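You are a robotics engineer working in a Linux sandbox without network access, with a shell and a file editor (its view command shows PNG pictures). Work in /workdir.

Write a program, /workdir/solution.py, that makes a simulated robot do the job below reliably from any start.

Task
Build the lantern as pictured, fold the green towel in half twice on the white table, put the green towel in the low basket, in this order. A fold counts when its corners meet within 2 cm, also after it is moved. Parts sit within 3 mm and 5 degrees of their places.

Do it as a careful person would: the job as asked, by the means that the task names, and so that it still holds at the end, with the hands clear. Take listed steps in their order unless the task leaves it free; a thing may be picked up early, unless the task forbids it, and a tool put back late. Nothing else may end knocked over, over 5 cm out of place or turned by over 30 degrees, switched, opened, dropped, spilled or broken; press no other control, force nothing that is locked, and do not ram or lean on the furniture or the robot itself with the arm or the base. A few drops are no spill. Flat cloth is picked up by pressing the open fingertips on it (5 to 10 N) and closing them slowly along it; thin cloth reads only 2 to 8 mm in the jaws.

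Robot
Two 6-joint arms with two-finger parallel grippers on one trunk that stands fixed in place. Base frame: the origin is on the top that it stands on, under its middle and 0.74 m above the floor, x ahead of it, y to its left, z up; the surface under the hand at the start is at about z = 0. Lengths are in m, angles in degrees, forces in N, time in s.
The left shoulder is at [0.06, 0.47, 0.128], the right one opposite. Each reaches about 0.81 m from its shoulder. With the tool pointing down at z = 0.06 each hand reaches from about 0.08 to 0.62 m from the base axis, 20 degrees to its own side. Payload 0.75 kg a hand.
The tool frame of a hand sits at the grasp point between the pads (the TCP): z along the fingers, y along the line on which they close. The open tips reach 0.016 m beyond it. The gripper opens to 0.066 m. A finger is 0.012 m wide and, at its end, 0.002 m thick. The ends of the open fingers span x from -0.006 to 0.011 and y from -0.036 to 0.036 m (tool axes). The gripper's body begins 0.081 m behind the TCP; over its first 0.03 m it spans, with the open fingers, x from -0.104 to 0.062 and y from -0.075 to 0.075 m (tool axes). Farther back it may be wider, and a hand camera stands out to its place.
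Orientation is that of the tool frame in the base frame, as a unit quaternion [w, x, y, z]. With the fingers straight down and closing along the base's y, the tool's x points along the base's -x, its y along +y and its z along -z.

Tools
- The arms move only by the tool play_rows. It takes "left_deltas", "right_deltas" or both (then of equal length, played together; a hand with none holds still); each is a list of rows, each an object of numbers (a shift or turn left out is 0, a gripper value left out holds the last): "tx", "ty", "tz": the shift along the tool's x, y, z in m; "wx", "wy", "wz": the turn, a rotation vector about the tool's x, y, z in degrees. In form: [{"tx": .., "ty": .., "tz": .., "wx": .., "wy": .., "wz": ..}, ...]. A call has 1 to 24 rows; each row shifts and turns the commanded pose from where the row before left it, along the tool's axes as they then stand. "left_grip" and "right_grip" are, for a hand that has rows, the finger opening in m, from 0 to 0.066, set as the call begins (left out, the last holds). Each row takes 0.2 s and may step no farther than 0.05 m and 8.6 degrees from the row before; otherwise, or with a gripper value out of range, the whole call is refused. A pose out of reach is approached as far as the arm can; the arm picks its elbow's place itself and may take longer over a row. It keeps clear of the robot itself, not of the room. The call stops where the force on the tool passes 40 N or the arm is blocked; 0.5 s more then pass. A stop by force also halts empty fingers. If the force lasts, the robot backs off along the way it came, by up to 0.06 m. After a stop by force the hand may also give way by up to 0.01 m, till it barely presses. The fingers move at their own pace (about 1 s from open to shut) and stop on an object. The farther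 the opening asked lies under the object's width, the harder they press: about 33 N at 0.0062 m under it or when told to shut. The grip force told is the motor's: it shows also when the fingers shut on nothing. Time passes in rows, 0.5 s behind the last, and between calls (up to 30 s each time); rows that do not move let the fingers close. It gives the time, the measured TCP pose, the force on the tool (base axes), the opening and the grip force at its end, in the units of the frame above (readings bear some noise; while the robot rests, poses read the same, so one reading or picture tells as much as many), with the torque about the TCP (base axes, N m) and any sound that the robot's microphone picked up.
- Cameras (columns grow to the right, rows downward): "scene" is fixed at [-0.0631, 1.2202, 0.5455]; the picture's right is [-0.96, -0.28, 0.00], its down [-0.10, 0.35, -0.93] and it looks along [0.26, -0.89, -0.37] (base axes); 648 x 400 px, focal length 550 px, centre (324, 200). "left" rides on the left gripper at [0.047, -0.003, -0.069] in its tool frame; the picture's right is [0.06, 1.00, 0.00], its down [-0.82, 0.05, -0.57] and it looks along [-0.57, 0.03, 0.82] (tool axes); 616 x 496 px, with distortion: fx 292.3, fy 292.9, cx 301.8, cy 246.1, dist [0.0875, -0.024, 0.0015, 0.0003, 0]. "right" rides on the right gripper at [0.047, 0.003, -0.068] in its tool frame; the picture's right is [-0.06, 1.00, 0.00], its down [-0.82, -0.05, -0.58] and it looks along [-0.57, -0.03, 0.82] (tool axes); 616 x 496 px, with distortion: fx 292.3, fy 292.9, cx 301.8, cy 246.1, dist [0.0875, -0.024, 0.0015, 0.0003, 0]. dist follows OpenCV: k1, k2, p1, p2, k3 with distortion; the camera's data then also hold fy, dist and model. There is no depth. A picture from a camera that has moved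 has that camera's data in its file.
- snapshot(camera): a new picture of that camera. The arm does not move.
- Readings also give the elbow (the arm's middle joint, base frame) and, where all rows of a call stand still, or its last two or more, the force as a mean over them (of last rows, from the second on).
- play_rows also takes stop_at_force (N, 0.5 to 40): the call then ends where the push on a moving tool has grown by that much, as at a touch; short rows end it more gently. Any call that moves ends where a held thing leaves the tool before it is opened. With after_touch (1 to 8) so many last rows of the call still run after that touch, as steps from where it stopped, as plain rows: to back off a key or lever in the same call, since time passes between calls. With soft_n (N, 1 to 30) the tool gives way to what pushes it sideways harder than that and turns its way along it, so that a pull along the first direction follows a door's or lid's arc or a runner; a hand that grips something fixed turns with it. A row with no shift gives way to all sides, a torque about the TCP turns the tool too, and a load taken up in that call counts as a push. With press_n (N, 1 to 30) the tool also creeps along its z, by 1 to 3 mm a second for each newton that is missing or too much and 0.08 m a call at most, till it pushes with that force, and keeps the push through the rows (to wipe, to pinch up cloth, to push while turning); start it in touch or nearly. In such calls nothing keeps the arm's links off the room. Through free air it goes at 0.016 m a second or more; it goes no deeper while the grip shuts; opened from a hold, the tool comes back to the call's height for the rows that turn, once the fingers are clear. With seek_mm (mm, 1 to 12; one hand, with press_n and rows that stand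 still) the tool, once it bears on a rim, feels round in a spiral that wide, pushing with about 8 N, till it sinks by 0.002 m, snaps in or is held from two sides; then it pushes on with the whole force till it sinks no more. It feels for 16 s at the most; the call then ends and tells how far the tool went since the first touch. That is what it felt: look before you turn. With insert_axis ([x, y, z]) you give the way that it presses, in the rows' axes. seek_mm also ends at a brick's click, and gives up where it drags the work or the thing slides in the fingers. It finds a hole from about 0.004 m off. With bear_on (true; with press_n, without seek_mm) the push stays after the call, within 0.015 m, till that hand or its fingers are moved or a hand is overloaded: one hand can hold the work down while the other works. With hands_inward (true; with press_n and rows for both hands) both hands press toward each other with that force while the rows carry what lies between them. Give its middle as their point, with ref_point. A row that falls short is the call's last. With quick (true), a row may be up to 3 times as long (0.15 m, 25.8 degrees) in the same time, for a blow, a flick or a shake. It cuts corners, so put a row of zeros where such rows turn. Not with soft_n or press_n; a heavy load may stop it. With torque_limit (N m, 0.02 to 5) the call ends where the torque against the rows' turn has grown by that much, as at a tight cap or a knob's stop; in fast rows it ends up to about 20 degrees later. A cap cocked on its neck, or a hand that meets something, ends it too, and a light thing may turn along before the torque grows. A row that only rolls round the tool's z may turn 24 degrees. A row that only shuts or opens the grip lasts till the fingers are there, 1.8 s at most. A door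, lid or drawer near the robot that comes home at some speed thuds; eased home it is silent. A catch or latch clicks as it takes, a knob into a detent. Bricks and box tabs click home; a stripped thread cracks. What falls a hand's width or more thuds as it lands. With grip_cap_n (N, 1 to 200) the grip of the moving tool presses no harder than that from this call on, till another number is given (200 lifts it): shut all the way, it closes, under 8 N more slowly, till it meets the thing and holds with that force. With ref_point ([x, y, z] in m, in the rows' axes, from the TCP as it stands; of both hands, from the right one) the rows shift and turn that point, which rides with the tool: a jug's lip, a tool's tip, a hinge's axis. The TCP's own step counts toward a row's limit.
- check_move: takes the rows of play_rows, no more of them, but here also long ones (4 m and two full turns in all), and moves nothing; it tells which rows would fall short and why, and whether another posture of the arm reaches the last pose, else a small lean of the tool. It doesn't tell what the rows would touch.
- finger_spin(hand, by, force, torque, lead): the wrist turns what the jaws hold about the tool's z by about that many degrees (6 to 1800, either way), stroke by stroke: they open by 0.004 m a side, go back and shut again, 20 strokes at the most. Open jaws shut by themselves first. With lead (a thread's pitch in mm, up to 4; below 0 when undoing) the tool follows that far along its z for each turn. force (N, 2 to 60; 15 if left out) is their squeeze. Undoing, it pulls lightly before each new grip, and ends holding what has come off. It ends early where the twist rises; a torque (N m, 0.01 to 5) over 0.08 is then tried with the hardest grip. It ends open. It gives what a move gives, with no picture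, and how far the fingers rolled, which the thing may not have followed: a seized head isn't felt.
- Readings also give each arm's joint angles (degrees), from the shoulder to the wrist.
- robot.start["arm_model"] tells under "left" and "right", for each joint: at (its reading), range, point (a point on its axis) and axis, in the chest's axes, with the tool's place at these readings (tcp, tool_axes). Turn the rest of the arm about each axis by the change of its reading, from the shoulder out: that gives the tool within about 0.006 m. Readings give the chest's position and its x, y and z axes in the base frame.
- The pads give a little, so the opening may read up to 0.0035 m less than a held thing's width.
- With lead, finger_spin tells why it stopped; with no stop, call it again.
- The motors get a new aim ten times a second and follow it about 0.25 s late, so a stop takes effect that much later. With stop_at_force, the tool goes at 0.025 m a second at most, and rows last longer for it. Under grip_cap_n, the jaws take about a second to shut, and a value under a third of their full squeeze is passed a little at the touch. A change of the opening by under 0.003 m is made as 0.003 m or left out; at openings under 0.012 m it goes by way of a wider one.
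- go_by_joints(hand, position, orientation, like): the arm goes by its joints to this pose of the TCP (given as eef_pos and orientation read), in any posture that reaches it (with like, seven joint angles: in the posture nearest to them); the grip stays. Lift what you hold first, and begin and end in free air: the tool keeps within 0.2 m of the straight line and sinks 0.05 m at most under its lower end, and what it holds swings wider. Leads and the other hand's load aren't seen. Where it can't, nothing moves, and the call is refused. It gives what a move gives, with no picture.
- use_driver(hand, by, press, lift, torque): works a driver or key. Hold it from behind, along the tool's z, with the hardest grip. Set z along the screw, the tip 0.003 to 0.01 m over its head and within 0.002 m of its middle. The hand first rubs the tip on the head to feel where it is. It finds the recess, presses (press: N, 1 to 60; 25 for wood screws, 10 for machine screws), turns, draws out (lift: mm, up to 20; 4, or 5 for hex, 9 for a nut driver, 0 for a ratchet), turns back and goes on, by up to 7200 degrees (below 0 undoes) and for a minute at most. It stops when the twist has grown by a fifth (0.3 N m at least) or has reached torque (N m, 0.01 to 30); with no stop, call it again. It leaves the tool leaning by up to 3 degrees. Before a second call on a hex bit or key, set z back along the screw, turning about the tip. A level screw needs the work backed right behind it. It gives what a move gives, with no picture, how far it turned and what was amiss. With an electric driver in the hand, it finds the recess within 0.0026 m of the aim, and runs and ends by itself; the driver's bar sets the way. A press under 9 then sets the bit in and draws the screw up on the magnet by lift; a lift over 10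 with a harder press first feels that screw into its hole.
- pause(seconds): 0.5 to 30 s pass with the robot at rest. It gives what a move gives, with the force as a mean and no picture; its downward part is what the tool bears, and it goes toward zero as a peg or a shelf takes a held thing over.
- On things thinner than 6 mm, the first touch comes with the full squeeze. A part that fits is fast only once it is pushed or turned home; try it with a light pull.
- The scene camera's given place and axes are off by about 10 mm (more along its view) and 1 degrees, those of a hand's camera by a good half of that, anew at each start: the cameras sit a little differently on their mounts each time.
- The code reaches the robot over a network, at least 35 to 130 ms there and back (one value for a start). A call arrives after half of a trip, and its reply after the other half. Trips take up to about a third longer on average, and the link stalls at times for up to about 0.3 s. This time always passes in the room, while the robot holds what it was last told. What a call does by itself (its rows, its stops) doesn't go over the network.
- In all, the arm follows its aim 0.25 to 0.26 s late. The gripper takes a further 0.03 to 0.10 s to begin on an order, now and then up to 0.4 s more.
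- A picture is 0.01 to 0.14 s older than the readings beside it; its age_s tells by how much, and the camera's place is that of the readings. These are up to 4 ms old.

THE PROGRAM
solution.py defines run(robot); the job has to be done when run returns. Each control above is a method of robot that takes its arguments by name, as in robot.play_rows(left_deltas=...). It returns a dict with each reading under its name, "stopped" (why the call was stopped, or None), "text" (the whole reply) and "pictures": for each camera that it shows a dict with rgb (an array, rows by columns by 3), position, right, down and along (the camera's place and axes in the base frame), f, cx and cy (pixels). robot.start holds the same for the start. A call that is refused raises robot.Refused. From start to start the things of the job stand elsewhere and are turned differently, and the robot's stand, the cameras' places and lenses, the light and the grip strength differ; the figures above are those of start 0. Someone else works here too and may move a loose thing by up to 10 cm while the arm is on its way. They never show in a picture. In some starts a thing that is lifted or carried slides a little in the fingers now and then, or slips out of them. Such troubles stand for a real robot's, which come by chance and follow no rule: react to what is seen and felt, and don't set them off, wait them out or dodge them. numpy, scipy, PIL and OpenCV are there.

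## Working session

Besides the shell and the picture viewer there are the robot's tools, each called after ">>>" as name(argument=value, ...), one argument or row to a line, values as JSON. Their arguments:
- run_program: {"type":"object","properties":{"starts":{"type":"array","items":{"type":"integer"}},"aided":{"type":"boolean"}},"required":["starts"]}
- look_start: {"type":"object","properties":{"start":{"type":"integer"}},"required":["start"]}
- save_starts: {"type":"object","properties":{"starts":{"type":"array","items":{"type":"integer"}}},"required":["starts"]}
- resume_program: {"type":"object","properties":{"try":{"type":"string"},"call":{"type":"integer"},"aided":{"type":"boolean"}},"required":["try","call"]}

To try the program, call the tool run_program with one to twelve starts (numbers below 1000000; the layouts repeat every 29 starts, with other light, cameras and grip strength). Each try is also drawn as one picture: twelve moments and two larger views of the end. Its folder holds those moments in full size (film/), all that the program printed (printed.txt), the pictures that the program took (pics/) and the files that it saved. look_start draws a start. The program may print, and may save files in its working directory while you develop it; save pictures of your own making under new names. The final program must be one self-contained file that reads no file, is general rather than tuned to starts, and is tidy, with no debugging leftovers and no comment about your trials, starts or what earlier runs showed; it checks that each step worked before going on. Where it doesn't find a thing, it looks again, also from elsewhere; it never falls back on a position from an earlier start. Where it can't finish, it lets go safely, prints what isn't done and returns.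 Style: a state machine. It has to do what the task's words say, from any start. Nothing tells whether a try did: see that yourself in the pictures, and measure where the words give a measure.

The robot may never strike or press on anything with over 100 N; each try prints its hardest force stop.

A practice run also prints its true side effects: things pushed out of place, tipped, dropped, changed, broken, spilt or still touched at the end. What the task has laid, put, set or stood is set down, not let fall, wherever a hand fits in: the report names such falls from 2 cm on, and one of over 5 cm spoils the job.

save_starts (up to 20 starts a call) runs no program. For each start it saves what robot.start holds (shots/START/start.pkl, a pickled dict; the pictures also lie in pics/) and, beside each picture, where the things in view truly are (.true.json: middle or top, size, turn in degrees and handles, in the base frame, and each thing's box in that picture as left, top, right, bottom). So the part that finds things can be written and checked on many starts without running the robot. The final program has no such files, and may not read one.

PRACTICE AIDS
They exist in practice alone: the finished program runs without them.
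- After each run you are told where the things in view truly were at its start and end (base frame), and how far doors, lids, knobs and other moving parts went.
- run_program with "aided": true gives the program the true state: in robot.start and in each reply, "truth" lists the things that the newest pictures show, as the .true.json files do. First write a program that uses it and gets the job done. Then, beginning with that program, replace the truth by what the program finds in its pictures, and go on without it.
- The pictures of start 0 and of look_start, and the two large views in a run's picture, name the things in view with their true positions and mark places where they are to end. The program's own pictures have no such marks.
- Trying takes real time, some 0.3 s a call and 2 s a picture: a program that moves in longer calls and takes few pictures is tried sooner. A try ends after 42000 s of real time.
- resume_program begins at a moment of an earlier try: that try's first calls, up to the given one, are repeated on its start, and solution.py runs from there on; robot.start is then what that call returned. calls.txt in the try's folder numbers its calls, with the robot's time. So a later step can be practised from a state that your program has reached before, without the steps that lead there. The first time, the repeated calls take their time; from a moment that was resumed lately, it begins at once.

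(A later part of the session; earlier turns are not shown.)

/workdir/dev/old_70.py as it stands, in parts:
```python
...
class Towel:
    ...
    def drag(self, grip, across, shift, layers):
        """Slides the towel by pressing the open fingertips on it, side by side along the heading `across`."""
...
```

>>> run_program(
  starts=[438,443,447,448,431,435,388,410,413,343,406,1034],
  aided=true,
)

```text
start 438: the program ran to its end; ended at 1221 s after 725 calls; force stops 0; side effects: none; picture: runs/235_start438/film.png
truly, at the start (base frame, m): lantern foot middle [0.16, 0.188, 0.015], turned -140.0 degrees; lantern tealight middle [0.301, 0.423, 0.009], turned 57.0 degrees; lantern glass middle [0.573, 0.171, 0.035], turned -159.0 degrees; lantern band middle [0.435, 0.294, 0.008], turned 22.0 degrees; lantern crown middle [0.373, 0.164, 0.013], turned -96.0 degrees; green towel middle [0.371, -0.112, 0.004], its own corners [[0.237, -0.346, 0.003], [0.378, -0.221, 0.008], [0.489, 0.13, 0.003], [0.402, -0.053, 0.008]], 81% lying open; white table top [0.35, -0.1, 0.0], turned -90.0 degrees; low basket top [0.398, -0.463, 0.004], turned -91.0 degrees; leaflet middle [0.647, -0.104, 0.133], turned -94.0 degrees; laundry powder box middle [0.7, 0.25, 0.118], turned -90.0 degrees; low basket middle [0.398, -0.463, 0.034], turned -91.0 degrees
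truly, at the end (base frame, m): lantern foot middle [0.409, 0.413, 0.015], turned -70.0 degrees; lantern glass middle [0.409, 0.414, 0.059], turned -129.0 degrees; lantern band middle [0.41, 0.414, 0.032], turned 57.0 degrees; lantern crown middle [0.409, 0.415, 0.1], turned -54.0 degrees; green towel middle [0.261, 0.041, 0.008], its own corners [[0.202, -0.142, 0.003], [0.195, -0.151, 0.007], [0.102, 0.074, 0.003], [0.276, 0.297, 0.015]], 51% lying open; white table top [0.35, -0.1, 0.0], turned -90.0 degrees; low basket top [0.398, -0.463, 0.004], turned -91.0 degrees; low basket middle [0.398, -0.463, 0.034], turned -91.0 degrees; leaflet middle [0.647, -0.104, 0.133], turned -94.0 degrees
truly, parts that move: washing machine start button slides from 0 (shut) to 2 (open) mm: -0 at the start, -0 to -0 on the way, -0 at the end
fold_twice: a corner of the towel is not where it was
fold_twice: a corner of the towel is not where it was
fold_twice: a corner of the towel is not where it was
fold_twice: a corner of the towel is not where it was
fold_twice: a corner of the towel is not where it was
fold_twice: a corner of the towel is not where it was
fold_twice: a corner of the towel is not where it was
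fold_twice: a corner of the towel is not where it was
fold_twice: the towel does not do as it should

start 443: the program ran to its end; ended at 1813 s after 1096 calls; force stops 0; side effects: fresh towel is still touched; picture: runs/235_start443/film.png
truly, at the start (base frame, m): lantern foot middle [0.117, 0.14, 0.015], turned 4.0 degrees; lantern cup middle [0.349, 0.216, 0.007], turned -60.0 degrees; lantern tealight middle [0.499, 0.31, 0.009], turned -14.0 degrees; lantern glass middle [0.501, 0.219, 0.035], turned 113.0 degrees; lantern band middle [0.291, 0.386, 0.008], turned 102.0 degrees; lantern crown middle [0.021, 0.237, 0.013], turned -83.0 degrees; green towel middle [0.343, -0.126, 0.004], its own corners [[0.21, -0.36, 0.003], [0.351, -0.235, 0.008], [0.461, 0.116, 0.003], [0.374, -0.067, 0.008]], 81% lying open; white table top [0.35, -0.1, 0.0], turned -90.0 degrees; low basket top [0.459, -0.453, 0.004], turned -87.0 degrees; leaflet middle [0.638, -0.085, 0.133], turned -92.0 degrees; low basket middle [0.459, -0.453, 0.034], turned -87.0 degrees; laundry powder box middle [0.7, 0.25, 0.118], turned -90.0 degrees
truly, at the end (base frame, m): lantern foot middle [0.403, 0.434, 0.015], turned 74.0 degrees; lantern glass middle [0.404, 0.435, 0.059], turned 142.0 degrees; lantern band middle [0.404, 0.435, 0.032], turned 107.0 degrees; lantern crown middle [0.405, 0.435, 0.1], turned 15.0 degrees; green towel middle [0.279, 0.084, 0.018], its own corners [[0.198, 0.002, 0.023], [0.208, -0.013, 0.048], [0.294, 0.149, 0.016], [0.195, 0.001, 0.06]], 25% lying open; white table top [0.35, -0.1, 0.0], turned -90.0 degrees; low basket top [0.459, -0.453, 0.004], turned -87.0 degrees; leaflet middle [0.638, -0.085, 0.133], turned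 -92.0 degrees
truly, parts that move: washing machine start button slides from 0 (shut) to 2 (open) mm: -0 at the start, -0 to -0 on the way, -0 at the end; washing machine power button slides from 0 (shut) to 2 (open) mm: -0 at the start, -0 to -0 on the way, -0 at the end
pick_part: the fingers have missed the band
pick_up_towel: the fingers have not caught all layers
pick_up_towel: the fingers have not caught all layers
pick_up_towel: the fingers have not caught all layers
pick_up_towel: the fingers have not caught all layers
pick_up_towel: the fingers have not caught all layers
pick_up_towel: the fingers have not caught all layers
pick_up_towel: the fingers have not caught all layers
pick_up_towel: the fingers have not caught all layers
pick_up_towel: the fingers have not caught all layers

start 447: the program ran to its end; ended at 1436 s after 868 calls; force stops 0; side effects: none; picture: runs/235_start447/film.png
truly, at the start (base frame, m): lantern foot middle [0.16, 0.131, 0.015], turned -118.0 degrees; lantern cup middle [0.277, 0.189, 0.007], turned 27.0 degrees; lantern tealight middle [0.507, 0.17, 0.009], turned -15.0 degrees; lantern glass middle [0.342, 0.339, 0.035], turned 134.0 degrees; lantern band middle [0.543, 0.304, 0.008], turned -126.0 degrees; lantern crown middle [0.166, 0.352, 0.013], turned 25.0 degrees; green towel middle [0.328, -0.108, 0.004], its own corners [[0.206, -0.348, 0.003], [0.341, -0.217, 0.008], [0.435, 0.139, 0.003], [0.357, -0.047, 0.008]], 81% lying open; white table top [0.35, -0.1, 0.0], turned -90.0 degrees; low basket top [0.364, -0.455, 0.004], turned -88.0 degrees; leaflet middle [0.644, -0.091, 0.133], turned -88.0 degrees; low basket middle [0.364, -0.455, 0.034], turned -88.0 degrees; laundry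 powder box middle [0.7, 0.25, 0.118], turned -90.0 degrees
truly, at the end (base frame, m): lantern foot middle [0.418, 0.432, 0.015], turned -40.0 degrees; lantern glass middle [0.417, 0.432, 0.059], turned 154.0 degrees; lantern band middle [0.418, 0.432, 0.032], turned -35.0 degrees; lantern crown middle [0.416, 0.433, 0.1], turned 66.0 degrees; green towel middle [0.253, 0.049, 0.01], its own corners [[0.191, -0.155, 0.003], [0.196, -0.163, 0.004], [0.201, 0.047, 0.021], [0.207, 0.299, 0.007]], 42% lying open; white table top [0.35, -0.1, 0.0], turned -90.0 degrees; low basket top [0.364, -0.455, 0.004], turned -88.0 degrees; low basket middle [0.364, -0.455, 0.034], turned -88.0 degrees; leaflet middle [0.644, -0.091, 0.133], turned -88.0 degrees
truly, parts that move: washing machine start button slides from 0 (shut) to 2 (open) mm: -0 at the start, -0 to -0 on the way, -0 at the end
pick_part: the fingers have missed the band
put_back: stopped in row 2 (left hand): the held thing left the tool
fold_twice: the fingers have missed the towel
check_fold: the corners do not meet
fold_twice: the fingers have missed the towel
fold_twice: a corner of the towel is not where it was
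fold_twice: a corner of the towel is not where it was
fold_twice: a corner of the towel is not where it was
fold_twice: the towel does not do as it should

start 448: the program ran to its end; ended at 1267 s after 765 calls; force stops 0; side effects: none; picture: runs/235_start448/film.png
truly, at the start (base frame, m): lantern foot middle [0.314, 0.181, 0.015], turned -98.0 degrees; lantern cup middle [0.3, 0.396, 0.007], turned 127.0 degrees; lantern tealight middle [0.38, 0.299, 0.009], turned 3.0 degrees; lantern glass middle [0.47, 0.228, 0.035], turned -88.0 degrees; lantern band middle [0.474, 0.323, 0.008], turned -30.0 degrees; lantern crown middle [0.202, 0.253, 0.013], turned -41.0 degrees; green towel middle [0.387, -0.113, 0.004], its own corners [[0.254, -0.347, 0.003], [0.395, -0.222, 0.008], [0.505, 0.129, 0.003], [0.418, -0.054, 0.008]], 81% lying open; white table top [0.35, -0.1, 0.0], turned -90.0 degrees; low basket top [0.399, -0.453, 0.004], turned -90.0 degrees; leaflet middle [0.648, -0.105, 0.133], turned -93.0 degrees; low basket middle [0.399, -0.453, 0.034], turned -90.0 degrees; laundry powder box middle [0.7, 0.25, 0.118], turned -90.0 degrees
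truly, at the end (base frame, m): lantern foot middle [0.407, 0.431, 0.015], turned -58.0 degrees; lantern glass middle [0.407, 0.431, 0.059], turned -58.0 degrees; lantern band middle [0.408, 0.431, 0.032], turned 60.0 degrees; lantern crown middle [0.407, 0.431, 0.1], turned 13.0 degrees; green towel middle [0.256, 0.047, 0.008], its own corners [[0.209, -0.149, 0.003], [0.209, -0.162, 0.015], [0.094, 0.095, 0.003], [0.241, 0.307, 0.005]], 53% lying open; white table top [0.35, -0.1, 0.0], turned -90.0 degrees; low basket top [0.399, -0.453, 0.004], turned -90.0 degrees; low basket middle [0.399, -0.453, 0.034], turned -90.0 degrees; leaflet middle [0.648, -0.105, 0.133], turned -93.0 degrees
truly, parts that move: washing machine start button slides from 0 (shut) to 2 (open) mm: -0 at the start, -0 to -0 on the way, -0 at the end
pick_part: the band has been moved
fold_twice: a corner of the towel is not where it was
fold_twice: a corner of the towel is not where it was
fold_twice: a corner of the towel is not where it was
fold_twice: a corner of the towel is not where it was
fold_twice: a corner of the towel is not where it was
fold_twice: a corner of the towel is not where it was
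fold_twice: a corner of the towel is not where it was
fold_twice: a corner of the towel is not where it was
fold_twice: the towel does not do as it should

start 431: the program ran to its end; ended at 1046 s after 639 calls; force stops 0; side effects: none; picture: runs/235_start431/film.png
truly, at the start (base frame, m): lantern foot middle [0.134, 0.111, 0.015], turned 167.0 degrees; lantern cup middle [0.119, 0.276, 0.007], turned 29.0 degrees; lantern tealight middle [0.248, 0.256, 0.009], turned -6.0 degrees; lantern glass middle [0.459, 0.257, 0.035], turned -156.0 degrees; lantern band middle [0.44, 0.422, 0.008], turned 60.0 degrees; lantern crown middle [0.312, 0.145, 0.013], turned -166.0 degrees; green towel middle [0.36, -0.116, 0.004], its own corners [[0.228, -0.35, 0.003], [0.368, -0.225, 0.008], [0.476, 0.127, 0.003], [0.391, -0.057, 0.008]], 81% lying open; white table top [0.35, -0.1, 0.0], turned -90.0 degrees; low basket top [0.382, -0.455, 0.004], turned -92.0 degrees; leaflet middle [0.637, -0.079, 0.133], turned -87.0 degrees; laundry powder box middle [0.7, 0.25, 0.118], turned -90.0 degrees; low basket middle [0.382, -0.455, 0.034], turned -92.0 degrees; parts bin middle [0.65, 0.46, 0.063], turned -90.0 degrees
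truly, at the end (base frame, m): lantern foot middle [0.313, 0.41, 0.015], turned -133.0 degrees; lantern glass middle [0.314, 0.41, 0.059], turned -146.0 degrees; lantern band middle [0.313, 0.41, 0.032], turned 76.0 degrees; lantern crown middle [0.314, 0.409, 0.1], turned -126.0 degrees; green towel middle [0.383, -0.453, 0.016], its own corners [[0.282, -0.391, 0.007], [0.276, -0.387, 0.012], [0.263, -0.385, 0.016], [0.27, -0.384, 0.024]], 27% lying open; white table top [0.35, -0.1, 0.0], turned -90.0 degrees; low basket top [0.382, -0.455, 0.004], turned -92.0 degrees; low basket middle [0.382, -0.455, 0.034], turned -92.0 degrees; parts bin middle [0.395, -0.66, 0.063], turned -90.0 degrees; parts bin middle [0.65, 0.46, 0.063], turned -90.0 degrees; fabric softener middle [0.7, -0.45, 0.132], turned -90.0 degrees
truly, parts that move: washing machine start button slides from 0 (shut) to 2 (open) mm: -0 at the start, -0 to -0 on the way, -0 at the end
pick_part: the fingers have missed the band
open_fold: the left hand cannot reach [ 0.2 -0.1  0. ]
Done.

start 435: the program ran to its end; ended at 1255 s after 767 calls; force stops 0; side effects: none; picture: runs/235_start435/film.png
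truly, at the start (base frame, m): lantern foot middle [0.202, 0.163, 0.015], turned 112.0 degrees; lantern cup middle [0.057, 0.283, 0.007], turned -40.0 degrees; lantern tealight middle [0.357, 0.383, 0.009], turned 27.0 degrees; lantern glass middle [0.532, 0.204, 0.035], turned 68.0 degrees; lantern band middle [0.513, 0.323, 0.008], turned -103.0 degrees; lantern crown middle [0.386, 0.216, 0.013], turned -1.0 degrees; green towel middle [0.397, -0.118, 0.004], its own corners [[0.274, -0.356, 0.003], [0.409, -0.228, 0.008], [0.504, 0.128, 0.003], [0.426, -0.059, 0.008]], 81% lying open; white table top [0.35, -0.1, 0.0], turned -90.0 degrees; low basket top [0.383, -0.454, 0.004], turned -89.0 degrees; leaflet middle [0.645, -0.074, 0.133], turned -91.0 degrees; low basket middle [0.383, -0.454, 0.034], turned -89.0 degrees; laundry powder box middle [0.7, 0.25, 0.118], turned -90.0 degrees
truly, at the end (base frame, m): lantern foot middle [0.438, 0.454, 0.015], turned 132.0 degrees; lantern glass middle [0.439, 0.455, 0.059], turned 17.0 degrees; lantern band middle [0.44, 0.455, 0.032], turned -114.0 degrees; lantern crown middle [0.439, 0.454, 0.1], turned -11.0 degrees; green towel middle [0.253, 0.043, 0.008], its own corners [[0.203, -0.142, 0.003], [0.198, -0.156, 0.014], [0.095, 0.059, 0.003], [0.235, 0.3, 0.012]], 53% lying open; white table top [0.35, -0.1, 0.0], turned -90.0 degrees; low basket top [0.383, -0.454, 0.004], turned -89.0 degrees; low basket middle [0.383, -0.454, 0.034], turned -89.0 degrees; leaflet middle [0.645, -0.074, 0.133], turned -91.0 degrees
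truly, parts that move: washing machine start button slides from 0 (shut) to 2 (open) mm: -0 at the start, -0 to -0 on the way, -0 at the end; washing machine power button slides from 0 (shut) to 2 (open) mm: -0 at the start, -0 to -0 on the way, -0 at the end
pick_part: the cup has been moved
pick_part: the fingers do not get down beside the glass
pick_part: the fingers have missed the band
fold_twice: a corner of the towel is not where it was
fold_twice: a corner of the towel is not where it was
fold_twice: a corner of the towel is not where it was
fold_twice: a corner of the towel is not where it was
fold_twice: a corner of the towel is not where it was
fold_twice: a corner of the towel is not where it was
fold_twice: a corner of the towel is not where it was
fold_twice: a corner of the towel is not where it was
fold_twice: the towel does not do as it should

start 388: the program ran to its end; ended at 1286 s after 761 calls; force stops 1, the hardest at 47 N; side effects: none; picture: runs/235_start388/film.png
truly, at the start (base frame, m): lantern foot middle [0.186, 0.151, 0.015], turned 120.0 degrees; lantern cup middle [0.523, 0.125, 0.007], turned -84.0 degrees; lantern tealight middle [0.304, 0.174, 0.009], turned 174.0 degrees; lantern glass middle [0.411, 0.269, 0.035], turned -107.0 degrees; lantern band middle [0.347, 0.455, 0.008], turned 5.0 degrees; lantern crown middle [0.53, 0.238, 0.013], turned -146.0 degrees; green towel middle [0.371, -0.112, 0.004], its own corners [[0.238, -0.346, 0.003], [0.378, -0.221, 0.008], [0.489, 0.13, 0.003], [0.402, -0.053, 0.008]], 81% lying open; white table top [0.35, -0.1, 0.0], turned -90.0 degrees; low basket top [0.377, -0.463, 0.004], turned -90.0 degrees; leaflet middle [0.661, -0.131, 0.133], turned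 -91.0 degrees
truly, at the end (base frame, m): lantern foot middle [0.249, 0.385, 0.015], turned 161.0 degrees; lantern glass middle [0.248, 0.385, 0.059], turned -88.0 degrees; lantern band middle [0.248, 0.385, 0.032], turned -26.0 degrees; lantern crown middle [0.247, 0.386, 0.1], turned -107.0 degrees; green towel middle [0.372, -0.451, 0.022], its own corners [[0.253, -0.396, 0.007], [0.273, -0.381, 0.018], [0.283, -0.373, 0.019], [0.296, -0.371, 0.072]], 27% lying open; white table top [0.35, -0.1, 0.0], turned -90.0 degrees; low basket top [0.377, -0.463, 0.004], turned -90.0 degrees; low basket middle [0.377, -0.463, 0.034], turned -90.0 degrees; parts bin middle [0.395, -0.66, 0.063], turned -90.0 degrees; lid middle [0.7, -0.45, 0.249], turned -90.0 degrees; washing machine start button middle [0.213, 0.745, 0.021], slid to -0.0 (shut 0.0, open 0.002); parts bin middle [0.65, 0.46, 0.063], turned -90.0 degrees; fabric softener middle [0.7, -0.45, 0.132], turned -90.0 degrees
truly, parts that move: washing machine start button slides from 0 (shut) to 2 (open) mm: -0 at the start, -0 to -0 on the way, -0 at the end
fit_part: stopped in row 3 (left hand): the force on the tool passed its limit at 47 N (the readings are from after the stop)
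check_part: the tealight does not sit in its place
pick_part: the fingers have missed the band
Not done: the towel is not in the basket

start 410: the program ran to its end; ended at 1653 s after 1054 calls; force stops 0; side effects: none; picture: runs/235_start410/film.png
truly, at the start (base frame, m): lantern foot middle [0.289, 0.175, 0.015], turned -179.0 degrees; lantern cup middle [0.455, 0.323, 0.007], turned 58.0 degrees; lantern tealight middle [0.44, 0.204, 0.009], turned 66.0 degrees; lantern glass middle [0.55, 0.311, 0.035], turned 105.0 degrees; lantern band middle [0.069, 0.245, 0.008], turned 104.0 degrees; lantern crown middle [0.239, 0.35, 0.013], turned -5.0 degrees; green towel middle [0.405, -0.105, 0.004], its own corners [[0.269, -0.338, 0.003], [0.411, -0.214, 0.008], [0.526, 0.135, 0.003], [0.437, -0.047, 0.008]], 81% lying open; white table top [0.35, -0.1, 0.0], turned -90.0 degrees; low basket top [0.455, -0.468, 0.004], turned -91.0 degrees; leaflet middle [0.66, -0.116, 0.133], turned -89.0 degrees; low basket middle [0.455, -0.468, 0.034], turned -91.0 degrees; laundry powder box middle [0.7, 0.25, 0.118], turned -90.0 degrees
truly, at the end (base frame, m): lantern foot middle [0.334, 0.429, 0.015], turned -129.0 degrees; lantern glass middle [0.336, 0.438, 0.063], turned 105.0 degrees; lantern band middle [0.335, 0.435, 0.032], turned -173.0 degrees; lantern crown middle [0.339, 0.444, 0.103], turned 32.0 degrees; green towel middle [0.255, 0.052, 0.008], its own corners [[0.193, -0.143, 0.003], [0.192, -0.155, 0.014], [0.102, 0.117, 0.003], [0.246, 0.311, 0.003]], 51% lying open; white table top [0.35, -0.1, 0.0], turned -90.0 degrees; low basket top [0.455, -0.468, 0.004], turned -91.0 degrees; low basket middle [0.455,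 -0.468, 0.034], turned -91.0 degrees
truly, parts that move: washing machine start button slides from 0 (shut) to 2 (open) mm: -0 at the start, -0 to -0 on the way, -0 at the end
check_fold: the corners do not meet
fold_twice: the fingers have missed the towel
fold_twice: the fingers have missed the towel
fold_twice: the fingers have missed the towel
fold_twice: the fingers have missed the towel
fold_twice: the fingers have missed the towel
fold_twice: the fingers have missed the towel
fold_twice: the fingers have missed the towel
fold_twice: the fingers have missed the towel
fold_twice: the towel does not do as it should

start 413: the program ran to its end; ended at 1194 s after 769 calls; force stops 0; side effects: none; picture: runs/235_start413/film.png
truly, at the start (base frame, m): lantern foot middle [0.139, 0.131, 0.015], turned 148.0 degrees; lantern cup middle [0.267, 0.408, 0.007], turned -86.0 degrees; lantern tealight middle [0.35, 0.235, 0.009], turned -60.0 degrees; lantern glass middle [0.539, 0.198, 0.035], turned 155.0 degrees; lantern band middle [0.445, 0.315, 0.008], turned 156.0 degrees; lantern crown middle [0.174, 0.343, 0.013], turned 86.0 degrees; green towel middle [0.371, -0.112, 0.004], its own corners [[0.238, -0.346, 0.003], [0.378, -0.221, 0.008], [0.489, 0.13, 0.003], [0.402, -0.053, 0.008]], 81% lying open; white table top [0.35, -0.1, 0.0], turned -90.0 degrees; low basket top [0.408, -0.45, 0.004], turned -89.0 degrees; leaflet middle [0.653, -0.1, 0.133], turned -87.0 degrees; laundry powder box middle [0.7, 0.25, 0.118], turned -90.0 degrees
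truly, at the end (base frame, m): lantern foot middle [0.379, 0.42, 0.015], turned -169.0 degrees; lantern glass middle [0.38, 0.42, 0.059], turned 174.0 degrees; lantern band middle [0.38, 0.42, 0.032], turned 169.0 degrees; lantern crown middle [0.381, 0.421, 0.1], turned 126.0 degrees; green towel middle [0.294, 0.073, 0.008], its own corners [[0.208, -0.138, 0.003], [0.203, -0.146, 0.008], [0.227, 0.249, 0.028], [0.267, 0.306, 0.026]], 47% lying open; white table top [0.35, -0.1, 0.0], turned -90.0 degrees; low basket middle [0.408, -0.45, 0.034], turned -89.0 degrees; parts bin middle [0.395, -0.66, 0.063], turned -90.0 degrees; laundry powder box middle [0.701, 0.25, 0.118], turned -89.0 degrees; parts bin middle [0.65, 0.46, 0.063], turned -90.0 degrees
truly, parts that move: washing machine start button slides from 0 (shut) to 2 (open) mm: -0 at the start, -0 to -0 on the way, -0 at the end
place_foot: stopped in row 5 (left hand): the held thing left the tool
place_foot: the foot has been moved
pick_up_towel: an edge of the towel is out of reach
fold_twice: the fingers have missed the towel
fold_twice: a corner of the towel is not where it was
fold_twice: a corner of the towel is not where it was
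fold_twice: a corner of the towel is not where it was
fold_twice: a corner of the towel is not where it was
fold_twice: a corner of the towel is not where it was
fold_twice: a corner of the towel is not where it was
fold_twice: a corner of the towel is not where it was

start 343: the program ran to its end; ended at 575 s after 353 calls; force stops 0; side effects: none; picture: runs/235_start343/film.png
truly, at the start (base frame, m): lantern foot middle [0.192, 0.168, 0.015], turned -65.0 degrees; lantern cup middle [0.369, 0.345, 0.007], turned 60.0 degrees; lantern tealight middle [0.128, 0.282, 0.009], turned -21.0 degrees; lantern glass middle [0.461, 0.279, 0.035], turned 0.0 degrees; lantern band middle [0.237, 0.439, 0.008], turned 59.0 degrees; lantern crown middle [0.489, 0.186, 0.013], turned -71.0 degrees; green towel middle [0.331, -0.11, 0.004], its own corners [[0.196, -0.343, 0.003], [0.338, -0.219, 0.008], [0.451, 0.131, 0.003], [0.363, -0.051, 0.008]], 81% lying open; white table top [0.35, -0.1, 0.0], turned -90.0 degrees; low basket top [0.384, -0.467, 0.004], turned -91.0 degrees; leaflet middle [0.655, -0.106, 0.133], turned -93.0 degrees; laundry powder box middle [0.7, 0.25, 0.118], turned -90.0 degrees; low basket middle [0.384, -0.467, 0.034], turned -91.0 degrees; parts bin middle [0.65, 0.46, 0.063], turned -90.0 degrees
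truly, at the end (base frame, m): lantern foot middle [0.428, 0.438, 0.015], turned -36.0 degrees; lantern cup middle [0.461, 0.392, 0.022], turned 66.0 degrees; lantern tealight middle [0.128, 0.282, 0.009], turned -21.0 degrees; lantern glass middle [0.461, 0.279, 0.035], turned 0.0 degrees; lantern band middle [0.237, 0.439, 0.008], turned 59.0 degrees; lantern crown middle [0.489, 0.186, 0.013], turned -71.0 degrees; green towel middle [0.331, -0.11, 0.004], its own corners [[0.196, -0.343, 0.003], [0.338, -0.219, 0.008], [0.451, 0.131, 0.003], [0.363, -0.051, 0.008]], 81% lying open; white table top [0.35, -0.1, 0.0], turned -90.0 degrees; low basket top [0.384, -0.467, 0.004], turned -91.0 degrees; parts bin middle [0.65, 0.46, 0.063], turned -90.0 degrees; low basket middle [0.384, -0.467, 0.034], turned -91.0 degrees; laundry powder box middle [0.7, 0.25, 0.118], turned -90.0 degrees; parts bin middle [0.395, -0.66, 0.063], turned -90.0 degrees
truly, parts that move: washing machine start button slides from 0 (shut) to 2 (open) mm: -0 at the start, -0 to -0 on the way, -0 at the end
fit_part: stopped in row 7 (left hand): the held thing left the tool
check_part: the cup does not sit in its place
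pick_part: the cup is not in sight
check_part: the cup does not sit in its place
pick_part: the cup is not in sight
check_part: the cup does not sit in its place
pick_part: the cup is not in sight
check_part: the cup does not sit in its place
pick_part: the cup is not in sight
check_part: the cup does not sit in its place
pick_part: the cup is not in sight
check_part: the cup does not sit in its place

start 406: the program ran to its end; ended at 1299 s after 797 calls; force stops 0; side effects: none; picture: runs/235_start406/film.png
truly, at the start (base frame, m): lantern foot middle [0.202, 0.163, 0.015], turned 112.0 degrees; lantern cup middle [0.057, 0.283, 0.007], turned -40.0 degrees; lantern tealight middle [0.357, 0.383, 0.009], turned 27.0 degrees; lantern glass middle [0.532, 0.204, 0.035], turned 68.0 degrees; lantern band middle [0.513, 0.323, 0.008], turned -103.0 degrees; lantern crown middle [0.386, 0.216, 0.013], turned -1.0 degrees; green towel middle [0.397, -0.118, 0.004], its own corners [[0.274, -0.356, 0.003], [0.409, -0.228, 0.008], [0.504, 0.128, 0.003], [0.426, -0.059, 0.008]], 81% lying open; white table top [0.35, -0.1, 0.0], turned -90.0 degrees; low basket top [0.383, -0.454, 0.004], turned -89.0 degrees; washing machine start button middle [0.214, 0.745, 0.021], slid to -0.0 (shut 0.0, open 0.002); leaflet middle [0.645, -0.074, 0.133], turned -91.0 degrees
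truly, at the end (base frame, m): lantern foot middle [0.434, 0.453, 0.015], turned 133.0 degrees; lantern glass middle [0.434, 0.453, 0.059], turned 118.0 degrees; lantern band middle [0.434, 0.453, 0.032], turned -24.0 degrees; lantern crown middle [0.434, 0.453, 0.1], turned 3.0 degrees; green towel middle [0.259, 0.043, 0.008], its own corners [[0.196, -0.14, 0.003], [0.194, -0.15, 0.008], [0.101, 0.075, 0.003], [0.27, 0.3, 0.017]], 53% lying open; white table top [0.35, -0.1, 0.0], turned -90.0 degrees; low basket top [0.383, -0.454, 0.004], turned -89.0 degrees; low basket middle [0.383, -0.454, 0.034], turned -89.0 degrees; leaflet middle [0.645, -0.074, 0.133], turned -91.0 degrees; washing machine start button middle [0.214, 0.745, 0.021], slid to -0.0 (shut 0.0, open 0.002)
truly, parts that move: washing machine start button slides from 0 (shut) to 2 (open) mm: -0 at the start, -0 to -0 on the way, -0 at the end; washing machine power button slides from 0 (shut) to 2 (open) mm: -0 at the start, -0 to -0 on the way, -0 at the end
pick_part: the fingers do not get down beside the glass
fold_twice: a corner of the towel is not where it was
fold_twice: a corner of the towel is not where it was
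fold_twice: a corner of the towel is not where it was
fold_twice: a corner of the towel is not where it was
fold_twice: a corner of the towel is not where it was
fold_twice: a corner of the towel is not where it was
fold_twice: a corner of the towel is not where it was
fold_twice: a corner of the towel is not where it was
fold_twice: the towel does not do as it should

start 1034: the program ran to its end; ended at 818 s after 496 calls; force stops 0; side effects: none; picture: runs/235_start1034/film.png
truly, at the start (base frame, m): lantern foot middle [0.106, 0.314, 0.015], turned 138.0 degrees; lantern cup middle [0.279, 0.53, 0.007], turned 154.0 degrees; lantern tealight middle [0.551, 0.475, 0.009], turned -55.0 degrees; lantern glass middle [0.467, 0.395, 0.035], turned 24.0 degrees; lantern band middle [0.285, 0.616, 0.008], turned -81.0 degrees; lantern crown middle [0.273, 0.359, 0.013], turned 15.0 degrees; green towel middle [0.384, 0.084, 0.004], its own corners [[0.235, -0.141, 0.003], [0.385, -0.026, 0.008], [0.519, 0.317, 0.003], [0.42, 0.14, 0.008]], 81% lying open; white table top [0.35, 0.1, 0.0], turned -90.0 degrees; low basket top [0.371, -0.259, 0.004], turned -92.0 degrees; parts bin middle [0.395, -0.46, 0.063], turned -90.0 degrees; low basket middle [0.371, -0.259, 0.034], turned -92.0 degrees; parts bin middle [0.65, -0.46, 0.063], turned -90.0 degrees; lid middle [0.7, -0.25, 0.249], turned -90.0 degrees; fabric softener middle [0.7, -0.25, 0.132], turned -90.0 degrees; laundry powder box middle [0.7, 0.45, 0.118], turned -90.0 degrees
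truly, at the end (base frame, m): lantern foot middle [0.411, 0.604, 0.015], turned -121.0 degrees; lantern glass middle [0.412, 0.604, 0.059], turned 53.0 degrees; lantern band middle [0.412, 0.604, 0.032], turned -86.0 degrees; lantern crown middle [0.412, 0.604, 0.1], turned 65.0 degrees; green towel middle [0.261, 0.208, 0.007], its own corners [[0.18, 0.0, 0.003], [0.16, -0.016, 0.003], [0.212, 0.433, 0.011], [0.225, 0.442, 0.003]], 52% lying open; white table top [0.35, 0.1, 0.0], turned -90.0 degrees; low basket top [0.371, -0.259, 0.004], turned -92.0 degrees; low basket middle [0.371, -0.259, 0.034], turned -92.0 degrees
pick_part: the fingers have missed the band
check_fold: the corners do not meet
open_fold: the fingers have missed the towel
check_fold: the corners do not meet
open_fold: a corner of the towel is not where it was
check_fold: the corners do not meet
open_fold: a corner of the towel is not where it was
check_fold: the corners do not meet
open_fold: a corner of the towel is not where it was
check_fold: the corners do not meet
open_fold: a corner of the towel is not where it was
check_fold: the corners do not meet
open_fold: a corner of the towel is not where it was
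check_fold: the corners do not meet
open_fold: the towel does not do as it should
```

```bash
cd /workdir && cp final_234.py solution.py; cat > dev/t_saw.py <<'E'
import glob,re,sys,numpy as np,collections
num=lambda l:[float(x) for x in re.findall(r'-?\d+\.?\d*',l)]
D=collections.defaultdict(list)
for f in sorted(glob.glob('/workdir/runs/%s_*/notes.txt'%sys.argv[1])):
    for l in open(f):
        if l.startswith('TRIAL'):
            v=num(l); k=' '.join(l.split()[1:4])
            d,p,nod,turn=v[:4]; pen,got,drag,z=[v[4+4*i:8+4*i] for i in range(4)]; lag=v[20:23]; F=v[23:25]
            print(f.split('/')[-2][9:],k.ljust(9),'nod%3d t%3d pen %2d %2d got %3d %2d drag %3d %3d z %2d %2d lag %.1f F %2d %2d'%(nod,turn,*pen[:2],*got[:2],*drag[:2],*z[:2],lag[2],*F))
            D[k].append([got[0],pen[0]-got[0],drag[0],z[0]])
for k in sorted(D): print(k,np.round(np.mean(D[k],0),1),sorted(int(x[0]) for x in D[k]))
E
python3 dev/t_saw.py 235
```

```text
388 A 45 1    nod -6 t -7 pen 32 47 got  10 27 drag  25  22 z  3  7 lag 1.3 F 10  5
388 B 38 1    nod-12 t-16 pen 27 42 got   9 25 drag  17  16 z  3  9 lag 1.4 F  8  5
388 A 38 1    nod-21 t-23 pen 28 42 got  10 26 drag  24  25 z  3  3 lag 1.2 F  9  5
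388 B 45 1    nod  0 t -1 pen 34 49 got  15 31 drag  21  20 z  3  9 lag 1.9 F  8  4
388 A 38 2.5  nod -6 t -8 pen 26 41 got  14 30 drag  15  12 z  3 11 lag 2.8 F 11  8
388 B 38 2.5  nod-12 t-13 pen 26 41 got   8 24 drag  17  15 z  3  8 lag 3.2 F  9  9
406 B 45 1    nod -3 t -1 pen 33 44 got   9 21 drag  26  24 z  3  8 lag 1.1 F 11  3
406 A 38 2.5  nod-12 t-10 pen 26 37 got   4 16 drag  22  23 z  3  8 lag 2.8 F 11  5
406 A 38 1    nod-21 t-20 pen 26 37 got   2 13 drag  29  31 z  3  8 lag 0.7 F  8  4
406 A 45 1    nod  0 t -2 pen 33 45 got  15 27 drag  22  22 z  3  8 lag 1.0 F  9  9
406 B 38 1    nod -9 t-10 pen 27 39 got  17 27 drag   3   4 z  3 18 lag 0.9 F 13  4
406 B 38 2.5  nod -9 t-11 pen 27 40 got  18 28 drag   8  12 z  3 16 lag 2.6 F 10  6
410 A 45 1    nod -6 t -6 pen 31 43 got   9 21 drag  25  25 z  3  8 lag 0.0 F 12  3
410 B 38 2.5  nod-12 t-11 pen 20 33 got   0 11 drag  30  31 z  3 10 lag 1.4 F  8  7
410 B 38 1    nod-21 t-22 pen 20 33 got   0 11 drag  24  25 z  3 11 lag -0.1 F  9 -3
410 A 38 1    nod  0 t -3 pen 20 33 got  -3  9 drag  35  36 z  3 10 lag 0.5 F 10  1
410 A 38 2.5  nod-12 t-15 pen 21 33 got  -3  8 drag  30  32 z  3 10 lag 1.6 F 10  5
410 B 45 1    nod  0 t -1 pen 26 39 got   3 15 drag  28  28 z  3 11 lag -0.0 F 11  5
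413 A 45 1    nod -3 t -1 pen 32 40 got   0  5 drag  37  38 z  3  8 lag 1.3 F 11  7
413 A 38 1    nod-18 t-20 pen 28 36 got   4 11 drag  34  36 z  3  8 lag 1.6 F 14  7
413 B 38 2.5  nod -3 t -3 pen 25 33 got   5 11 drag  27  31 z  3  7 lag 3.4 F 12 16
413 B 38 1    nod-15 t-12 pen 25 33 got   6 14 drag  17  13 z  3 11 lag 1.6 F 10  7
413 A 38 2.5  nod-21 t-18 pen 23 32 got   5 13 drag  16  17 z  3  8 lag 3.0 F 10 10
431 B 38 2.5  nod -3 t -3 pen 10 23 got   0 12 drag   6   5 z  3  3 lag 2.3 F 11  4
431 A 45 1    nod -3 t -4 pen 21 34 got   7 19 drag  14  14 z  3  7 lag 1.1 F  9  3
431 A 38 2.5  nod -9 t-11 pen 13 26 got   4 18 drag  12  11 z  3  9 lag 2.8 F 11  4
431 B 45 1    nod-15 t-16 pen 19 32 got   0 13 drag  20  19 z  3  4 lag 1.2 F  8  5
431 B 38 1    nod-21 t-24 pen 11 24 got  -1 12 drag  15  16 z  3  6 lag 1.3 F  8  5
431 A 38 1    nod  0 t -1 pen 10 23 got   4 13 drag   2  -1 z  3  4 lag 1.1 F 12  5
435 A 45 1    nod -6 t -4 pen 23 38 got   2 17 drag  24  26 z  3  5 lag 0.8 F 11  6
435 B 38 1    nod-12 t-11 pen 14 29 got   2 16 drag  23  24 z  3  6 lag 0.5 F  9  2
435 A 38 1    nod-18 t-19 pen 13 28 got   3 18 drag  13  14 z  3  6 lag 1.0 F 11  5
435 B 45 1    nod-27 t-24 pen 20 35 got   7 22 drag  11  11 z  3  6 lag 0.9 F 13  2
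435 B 38 2.5  nod  0 t -1 pen 15 30 got   9 23 drag   8   8 z  4 14 lag 2.6 F  9  5
435 A 38 2.5  nod -3 t -3 pen 14 29 got  10 23 drag   3   2 z  5 17 lag 2.6 F 11  7
438 A 38 2.5  nod -6 t -4 pen 21 30 got  13 22 drag   4   4 z  6 12 lag 1.4 F  9  5
438 B 45 1    nod -6 t -4 pen 26 36 got  15 26 drag  16  16 z  4 10 lag -0.4 F 10  3
438 B 38 1    nod-12 t-10 pen 19 28 got  13 23 drag   7   5 z  7 15 lag -0.3 F 10  4
438 B 38 2.5  nod-15 t-12 pen 17 27 got  11 20 drag   8   6 z  5 12 lag 1.2 F  9  5
438 A 38 1    nod-15 t-14 pen 17 28 got   9 22 drag  -5   1 z  3 13 lag -0.5 F  7  2
438 A 45 1    nod-18 t-15 pen 21 34 got   8 22 drag   7   7 z  3  9 lag -0.3 F  7  3
443 B 38 1    nod -3 t -2 pen 26 33 got  17 25 drag  11   8 z  3 13 lag 0.7 F  8  3
443 A 38 1    nod -6 t -7 pen 26 35 got  18 26 drag   8   5 z  4 13 lag 0.6 F 11  2
443 A 45 1    nod -6 t -7 pen 33 40 got  14 22 drag  20  20 z  3  8 lag 0.6 F  9  2
443 B 45 1    nod-12 t-14 pen 32 40 got  14 22 drag  12  15 z  3  6 lag 0.5 F  8  3
443 B 38 2.5  nod-21 t-23 pen 25 34 got   6 13 drag  12  12 z  3  7 lag 2.3 F  7  5
443 A 38 2.5  nod  0 t -2 pen 27 36 got  18 27 drag   6   2 z  3 10 lag 2.0 F  8  7
447 B 38 1    nod  0 t -1 pen 26 39 got  14 27 drag  15  12 z  4  9 lag 0.9 F  8  2
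447 A 38 2.5  nod -3 t -6 pen 27 39 got   9 21 drag  22  23 z  3  4 lag 2.3 F 10  3
447 A 38 1    nod -9 t-13 pen 27 39 got   8 21 drag  22  22 z  3  4 lag 0.4 F  9  2
447 B 45 1    nod-15 t-21 pen 36 48 got  10 23 drag  22  22 z  3  5 lag 0.2 F  9  3
447 B 38 2.5  nod  0 t -3 pen 27 38 got  14 26 drag  14  11 z  3  7 lag 2.2 F  8  3
447 A 45 1    nod -3 t -8 pen 35 47 got  10 22 drag  24  25 z  3  4 lag 0.5 F 12  3
448 A 38 2.5  nod -6 t -3 pen 22 35 got  10 22 drag  12  11 z  3  9 lag 2.7 F  6  6
448 B 38 2.5  nod -9 t -7 pen 23 35 got  14 27 drag   8   8 z  3 10 lag 3.1 F 11  3
448 B 38 1    nod-12 t-10 pen 23 36 got  12 26 drag  14  13 z  4 12 lag 1.1 F  8  2
448 A 45 1    nod-15 t-14 pen 29 42 got   8 20 drag  24  25 z  3  8 lag 1.1 F  8  5
448 A 38 1    nod-24 t-24 pen 23 36 got   4 17 drag  23  24 z  3  8 lag 1.0 F  9  2
448 B 45 1    nod  0 t -1 pen 28 42 got  12 25 drag  19  15 z  3 10 lag 1.5 F  9  7
A 38 1 [ 6.4 16.  18.8  3.1] [-3, 2, 3, 4, 4, 4, 8, 9, 10, 18]
A 38 2.5 [ 8.7 13.9 14.8  3.5] [-3, 4, 4, 5, 9, 10, 10, 13, 14, 18]
A 45 1 [ 8.6 20.9 22.7  3. ] [0, 2, 7, 8, 8, 9, 10, 10, 14, 15]
B 38 1 [ 9.  13.2 15.1  3.6] [-1, 0, 2, 6, 9, 12, 13, 14, 17, 17]
B 38 2.5 [ 8.6 13.4 14.3  3.3] [0, 0, 5, 6, 8, 9, 11, 14, 14, 18]
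B 45 1 [10.1 18.7 19.8  3.1] [0, 3, 7, 9, 10, 12, 14, 15, 15]
```

```bash
cd /workdir && for s in 438 443 447 448 435 388 410 413 406; do echo "-- $s"; sed -n '/== open_fold/,/== look_at/p' runs/235_start$s/notes.txt | grep -E "^take|^carried|TRUTH|TROUBLE" | cut -c1-95 | head -4; done; echo; sed -n '/== fold_once/,$p' runs/235_start1034/notes.txt | grep -vE "^#|^corner|^room" | cut -c1-130 | head -50
```

```text
-- 438
take left touch 10.7 shut [0.3 1.1 6.2] 4.7 lean 0.0 w 3.9
carried [-4.1 -3.2 -3.7] 3.9
TRUTH 145,65,3 135,58,6 109,282,3 320,470,18 | rel 36,-217 26,-224 211,188 | out 109,282,3 135,
-- 443
take left touch 11.3 shut [-0.1  0.4  5. ] 1.0 lean 0.0 w 6.3
carried [-4.1 -1.7 -2.6] 6.3
TRUTH 164,-2,3 163,-17,4 193,354,19 203,384,38 | rel -29,-356 -30,-371 10,30 | out 163,-17,4 30
-- 447
take left touch 5.6 shut [1.2 0.1 5. ] 4.0 lean 0.0 w 7.3
carried [-5.1 -2.7 -2.1] 7.0
TRUTH 151,25,3 152,15,4 265,399,31 292,431,33 | rel -114,-374 -113,-384 27,32 | out 152,15,4 28
take left touch 6.5 shut [0.2 1.1 5.6] 4.6 lean 0.0 w 3.0
-- 448
take left touch 18.4 shut [-0.1  0.7  6.2] 3.3 lean 0.0 w 0.7
take left touch 18.4 shut [ 0.4 -0.1  6.5] 5.9 lean 0.0 w 0.0
take left touch 18.4 shut [ 1.2 -0.9  3.4] 2.3 lean 0.0 w 0.0
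take left touch 18.4 shut [ 0.3 -0.2  1.7] 1.0 lean 0.0 w 2.3
-- 435
take left touch 20.9 shut [0.5 0.8 9.6] 7.7 lean 0.0 w 0.0
take left touch 20.9 shut [0.  0.6 2.9] -1.4 lean 0.0 w 4.5
carried [-4.7 -2.6 -0.3] 3.4
TRUTH 199,-70,3 195,-83,14 93,124,3 225,371,12 | rel 106,-194 102,-207 132,247 | out 93,124,3 1
-- 388
take left touch 8.0 shut [-0.3 -0.4  4.8] 3.5 lean 0.0 w 4.7
carried [-3.9 -2.7 -4.7] 4.5
TRUTH 145,18,3 149,0,3 284,358,21 299,383,44 | rel -139,-340 -135,-358 15,25 | out 149,0,3 277,
-- 410
take right touch 6.0 shut [-1.  -0.5  4.2] 3.8 lean 0.0 w 2.6
take left touch 4.0 shut [-0.1  0.6  5. ] 4.5 lean 0.0 w 3.7
carried [-5.2  8.4 -0.4] [-4.4 -9.4  3. ] 2.5 3.6
TRUTH 204,-183,3 488,-191,4 504,255,6 210,276,8 | rel -300,-438 -16,-446 -294,21 | out 204,-183
-- 413
take left touch 9.1 shut [-0.1  0.   6.4] 4.9 lean 0.0 w 4.8
carried [-5.2 -2.6 -2.3] 4.5
TRUTH 148,3,3 139,-3,8 288,366,33 322,392,35 | rel -140,-363 -149,-369 34,26 | out 139,-3,8 277
-- 406
take left touch 13.2 shut [0.8 0.1 5.4] 4.4 lean 0.0 w 3.2
carried [-3.3 -1.6 -3.5] 3.0
TRUTH 173,-15,3 168,-24,8 123,199,3 318,402,19 | rel 50,-214 45,-223 195,203 | out 123,199,3 16

== fold_once call 278 real 481
pinch right nod 15 off -0.6 touch 3.3 a 39.7 side -18.9 [-5.2 -5.8  0.1]
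pinch left nod 0 off 0.9 touch 1.8 a 39.2 side 17.7 [-0.1 -0.9 13.4]
shut 6.7 6.2
TRUTH 192,-1,3 452,-16,5 484,433,5 222,457,7 | rel -292,-434 -32,-449 -262,24 | out 192,-1,3 452,-16,5 481,437,2 222,457,7 top 20 
carried [-1.3  1.9  0.3] [ 0.2 -2.3 -2.6] 3.6 5.8
goal right [-8. -2.]
goal left [ 4. -7.]
landing 35
landing 23
carried [ 0.8 -0.3  3.2] [2.7 0.4 2.7] 3.4 5.8
TRUTH 174,-3,3 152,-10,6 215,438,11 228,446,3 | rel -41,-441 -63,-448 13,8 | out 152,-10,6 297,-18,20 358,435,4 215,438,11 top 22 
== look_at_towel call 314 real 578
spread 1 702.9 [264.5 212.5] -6.5 [155.7  -9.9] [309.9 -14.3] [372.3 433.9] [220.1 440.3]
== check_fold call 325 real 590
misfit right [-1.  2.] [-27.9  -8.9]
misfit left [-1. -7.] [ -3.  -13.8]
== open_fold call 330 real 599
hover [-0.5  0.5  1. ]
take right touch 4.6 shut [-0.5  0.5  6.5] 6.0 lean 0.0 w 0.0
hover [ 0.4 -0.1  0.6]
take right touch 4.6 shut [ 0.4 -0.1  4.7] 2.7 lean 0.0 w 0.0
hover [-1.  -0.4 -1.4]
take right touch 4.6 shut [-1.  -0.4  1.3] 0.7 lean 0.0 w 3.4
hover [-0.1  0.5 -0.6]
take left touch 42.2 shut [-0.1  0.5  4.9] 4.5 lean 0.0 w 0.0
hover [-0.7  0.8 -0.1]
take left touch 42.2 shut [-0.7  0.8  4. ] 2.6 lean 0.0 w 0.0
hover [-0.4  0.4 -0.2]
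take left touch 42.2 shut [-0.4  0.4  2.5] 1.5 lean 0.0 w 0.0
hover [-0.6  0.1  0.1]
take left touch 42.2 shut [-0.6  0.1  1.4] 0.3 lean 0.0 w 0.0
hover [-0.5  0.7 -0.7]
take left touch 42.2 shut [-0.5  0.7 -0.8] -1.9 lean 0.0 w 0.0
hover [ 0.5  0.  -0.2]
take left touch 42.2 shut [ 0.5  0.  -1.7] -3.1 lean 0.0 w 0.0
hover [-0.4 -0.2 -0.1]
take left touch 42.2 shut [-0.4 -0.2 -3. ] -3.4 lean 0.0 w 0.0
TROUBLE the fingers have missed the towel
TRUTH 179,7,2 157,-5,1 212,433,11 225,442,3 | rel -33,-426 -55,-438 13,9 | out 157,-5,1 297,-20,20 356,432,4 212,433,11 top 22 ope
== let_go call 390 real 816
TRUTH 180,0,3 160,-16,3 212,433,11 225,442,3 | rel -32,-433 -52,-449 13,9 | out 160,-16,3 301,-19,21 356,432,4 212,433,11 top 22 o
== look_at_towel call 395 real 841
spread 1 693.0 [264.4 206.5] -6.3 [163.6 -11.8] [309.8 -30.4] [366.3 431.9] [218.  436.3]
== check_fold call 402 real 853
misfit right [35.8 46.6] [14.8 31.8]
misfit left [-2. -7.] [ -6.1 -17.9]
== open_fold call 406 real 860
TROUBLE a corner of the towel is not where it was
TRUTH 180,0,3 160,-16,3 212,433,11 225,442,3 | rel -32,-433 -52,-449 13,9 | out 160,-16,3 301,-19,21 356,432,4 212,433,11 top 22 o
```

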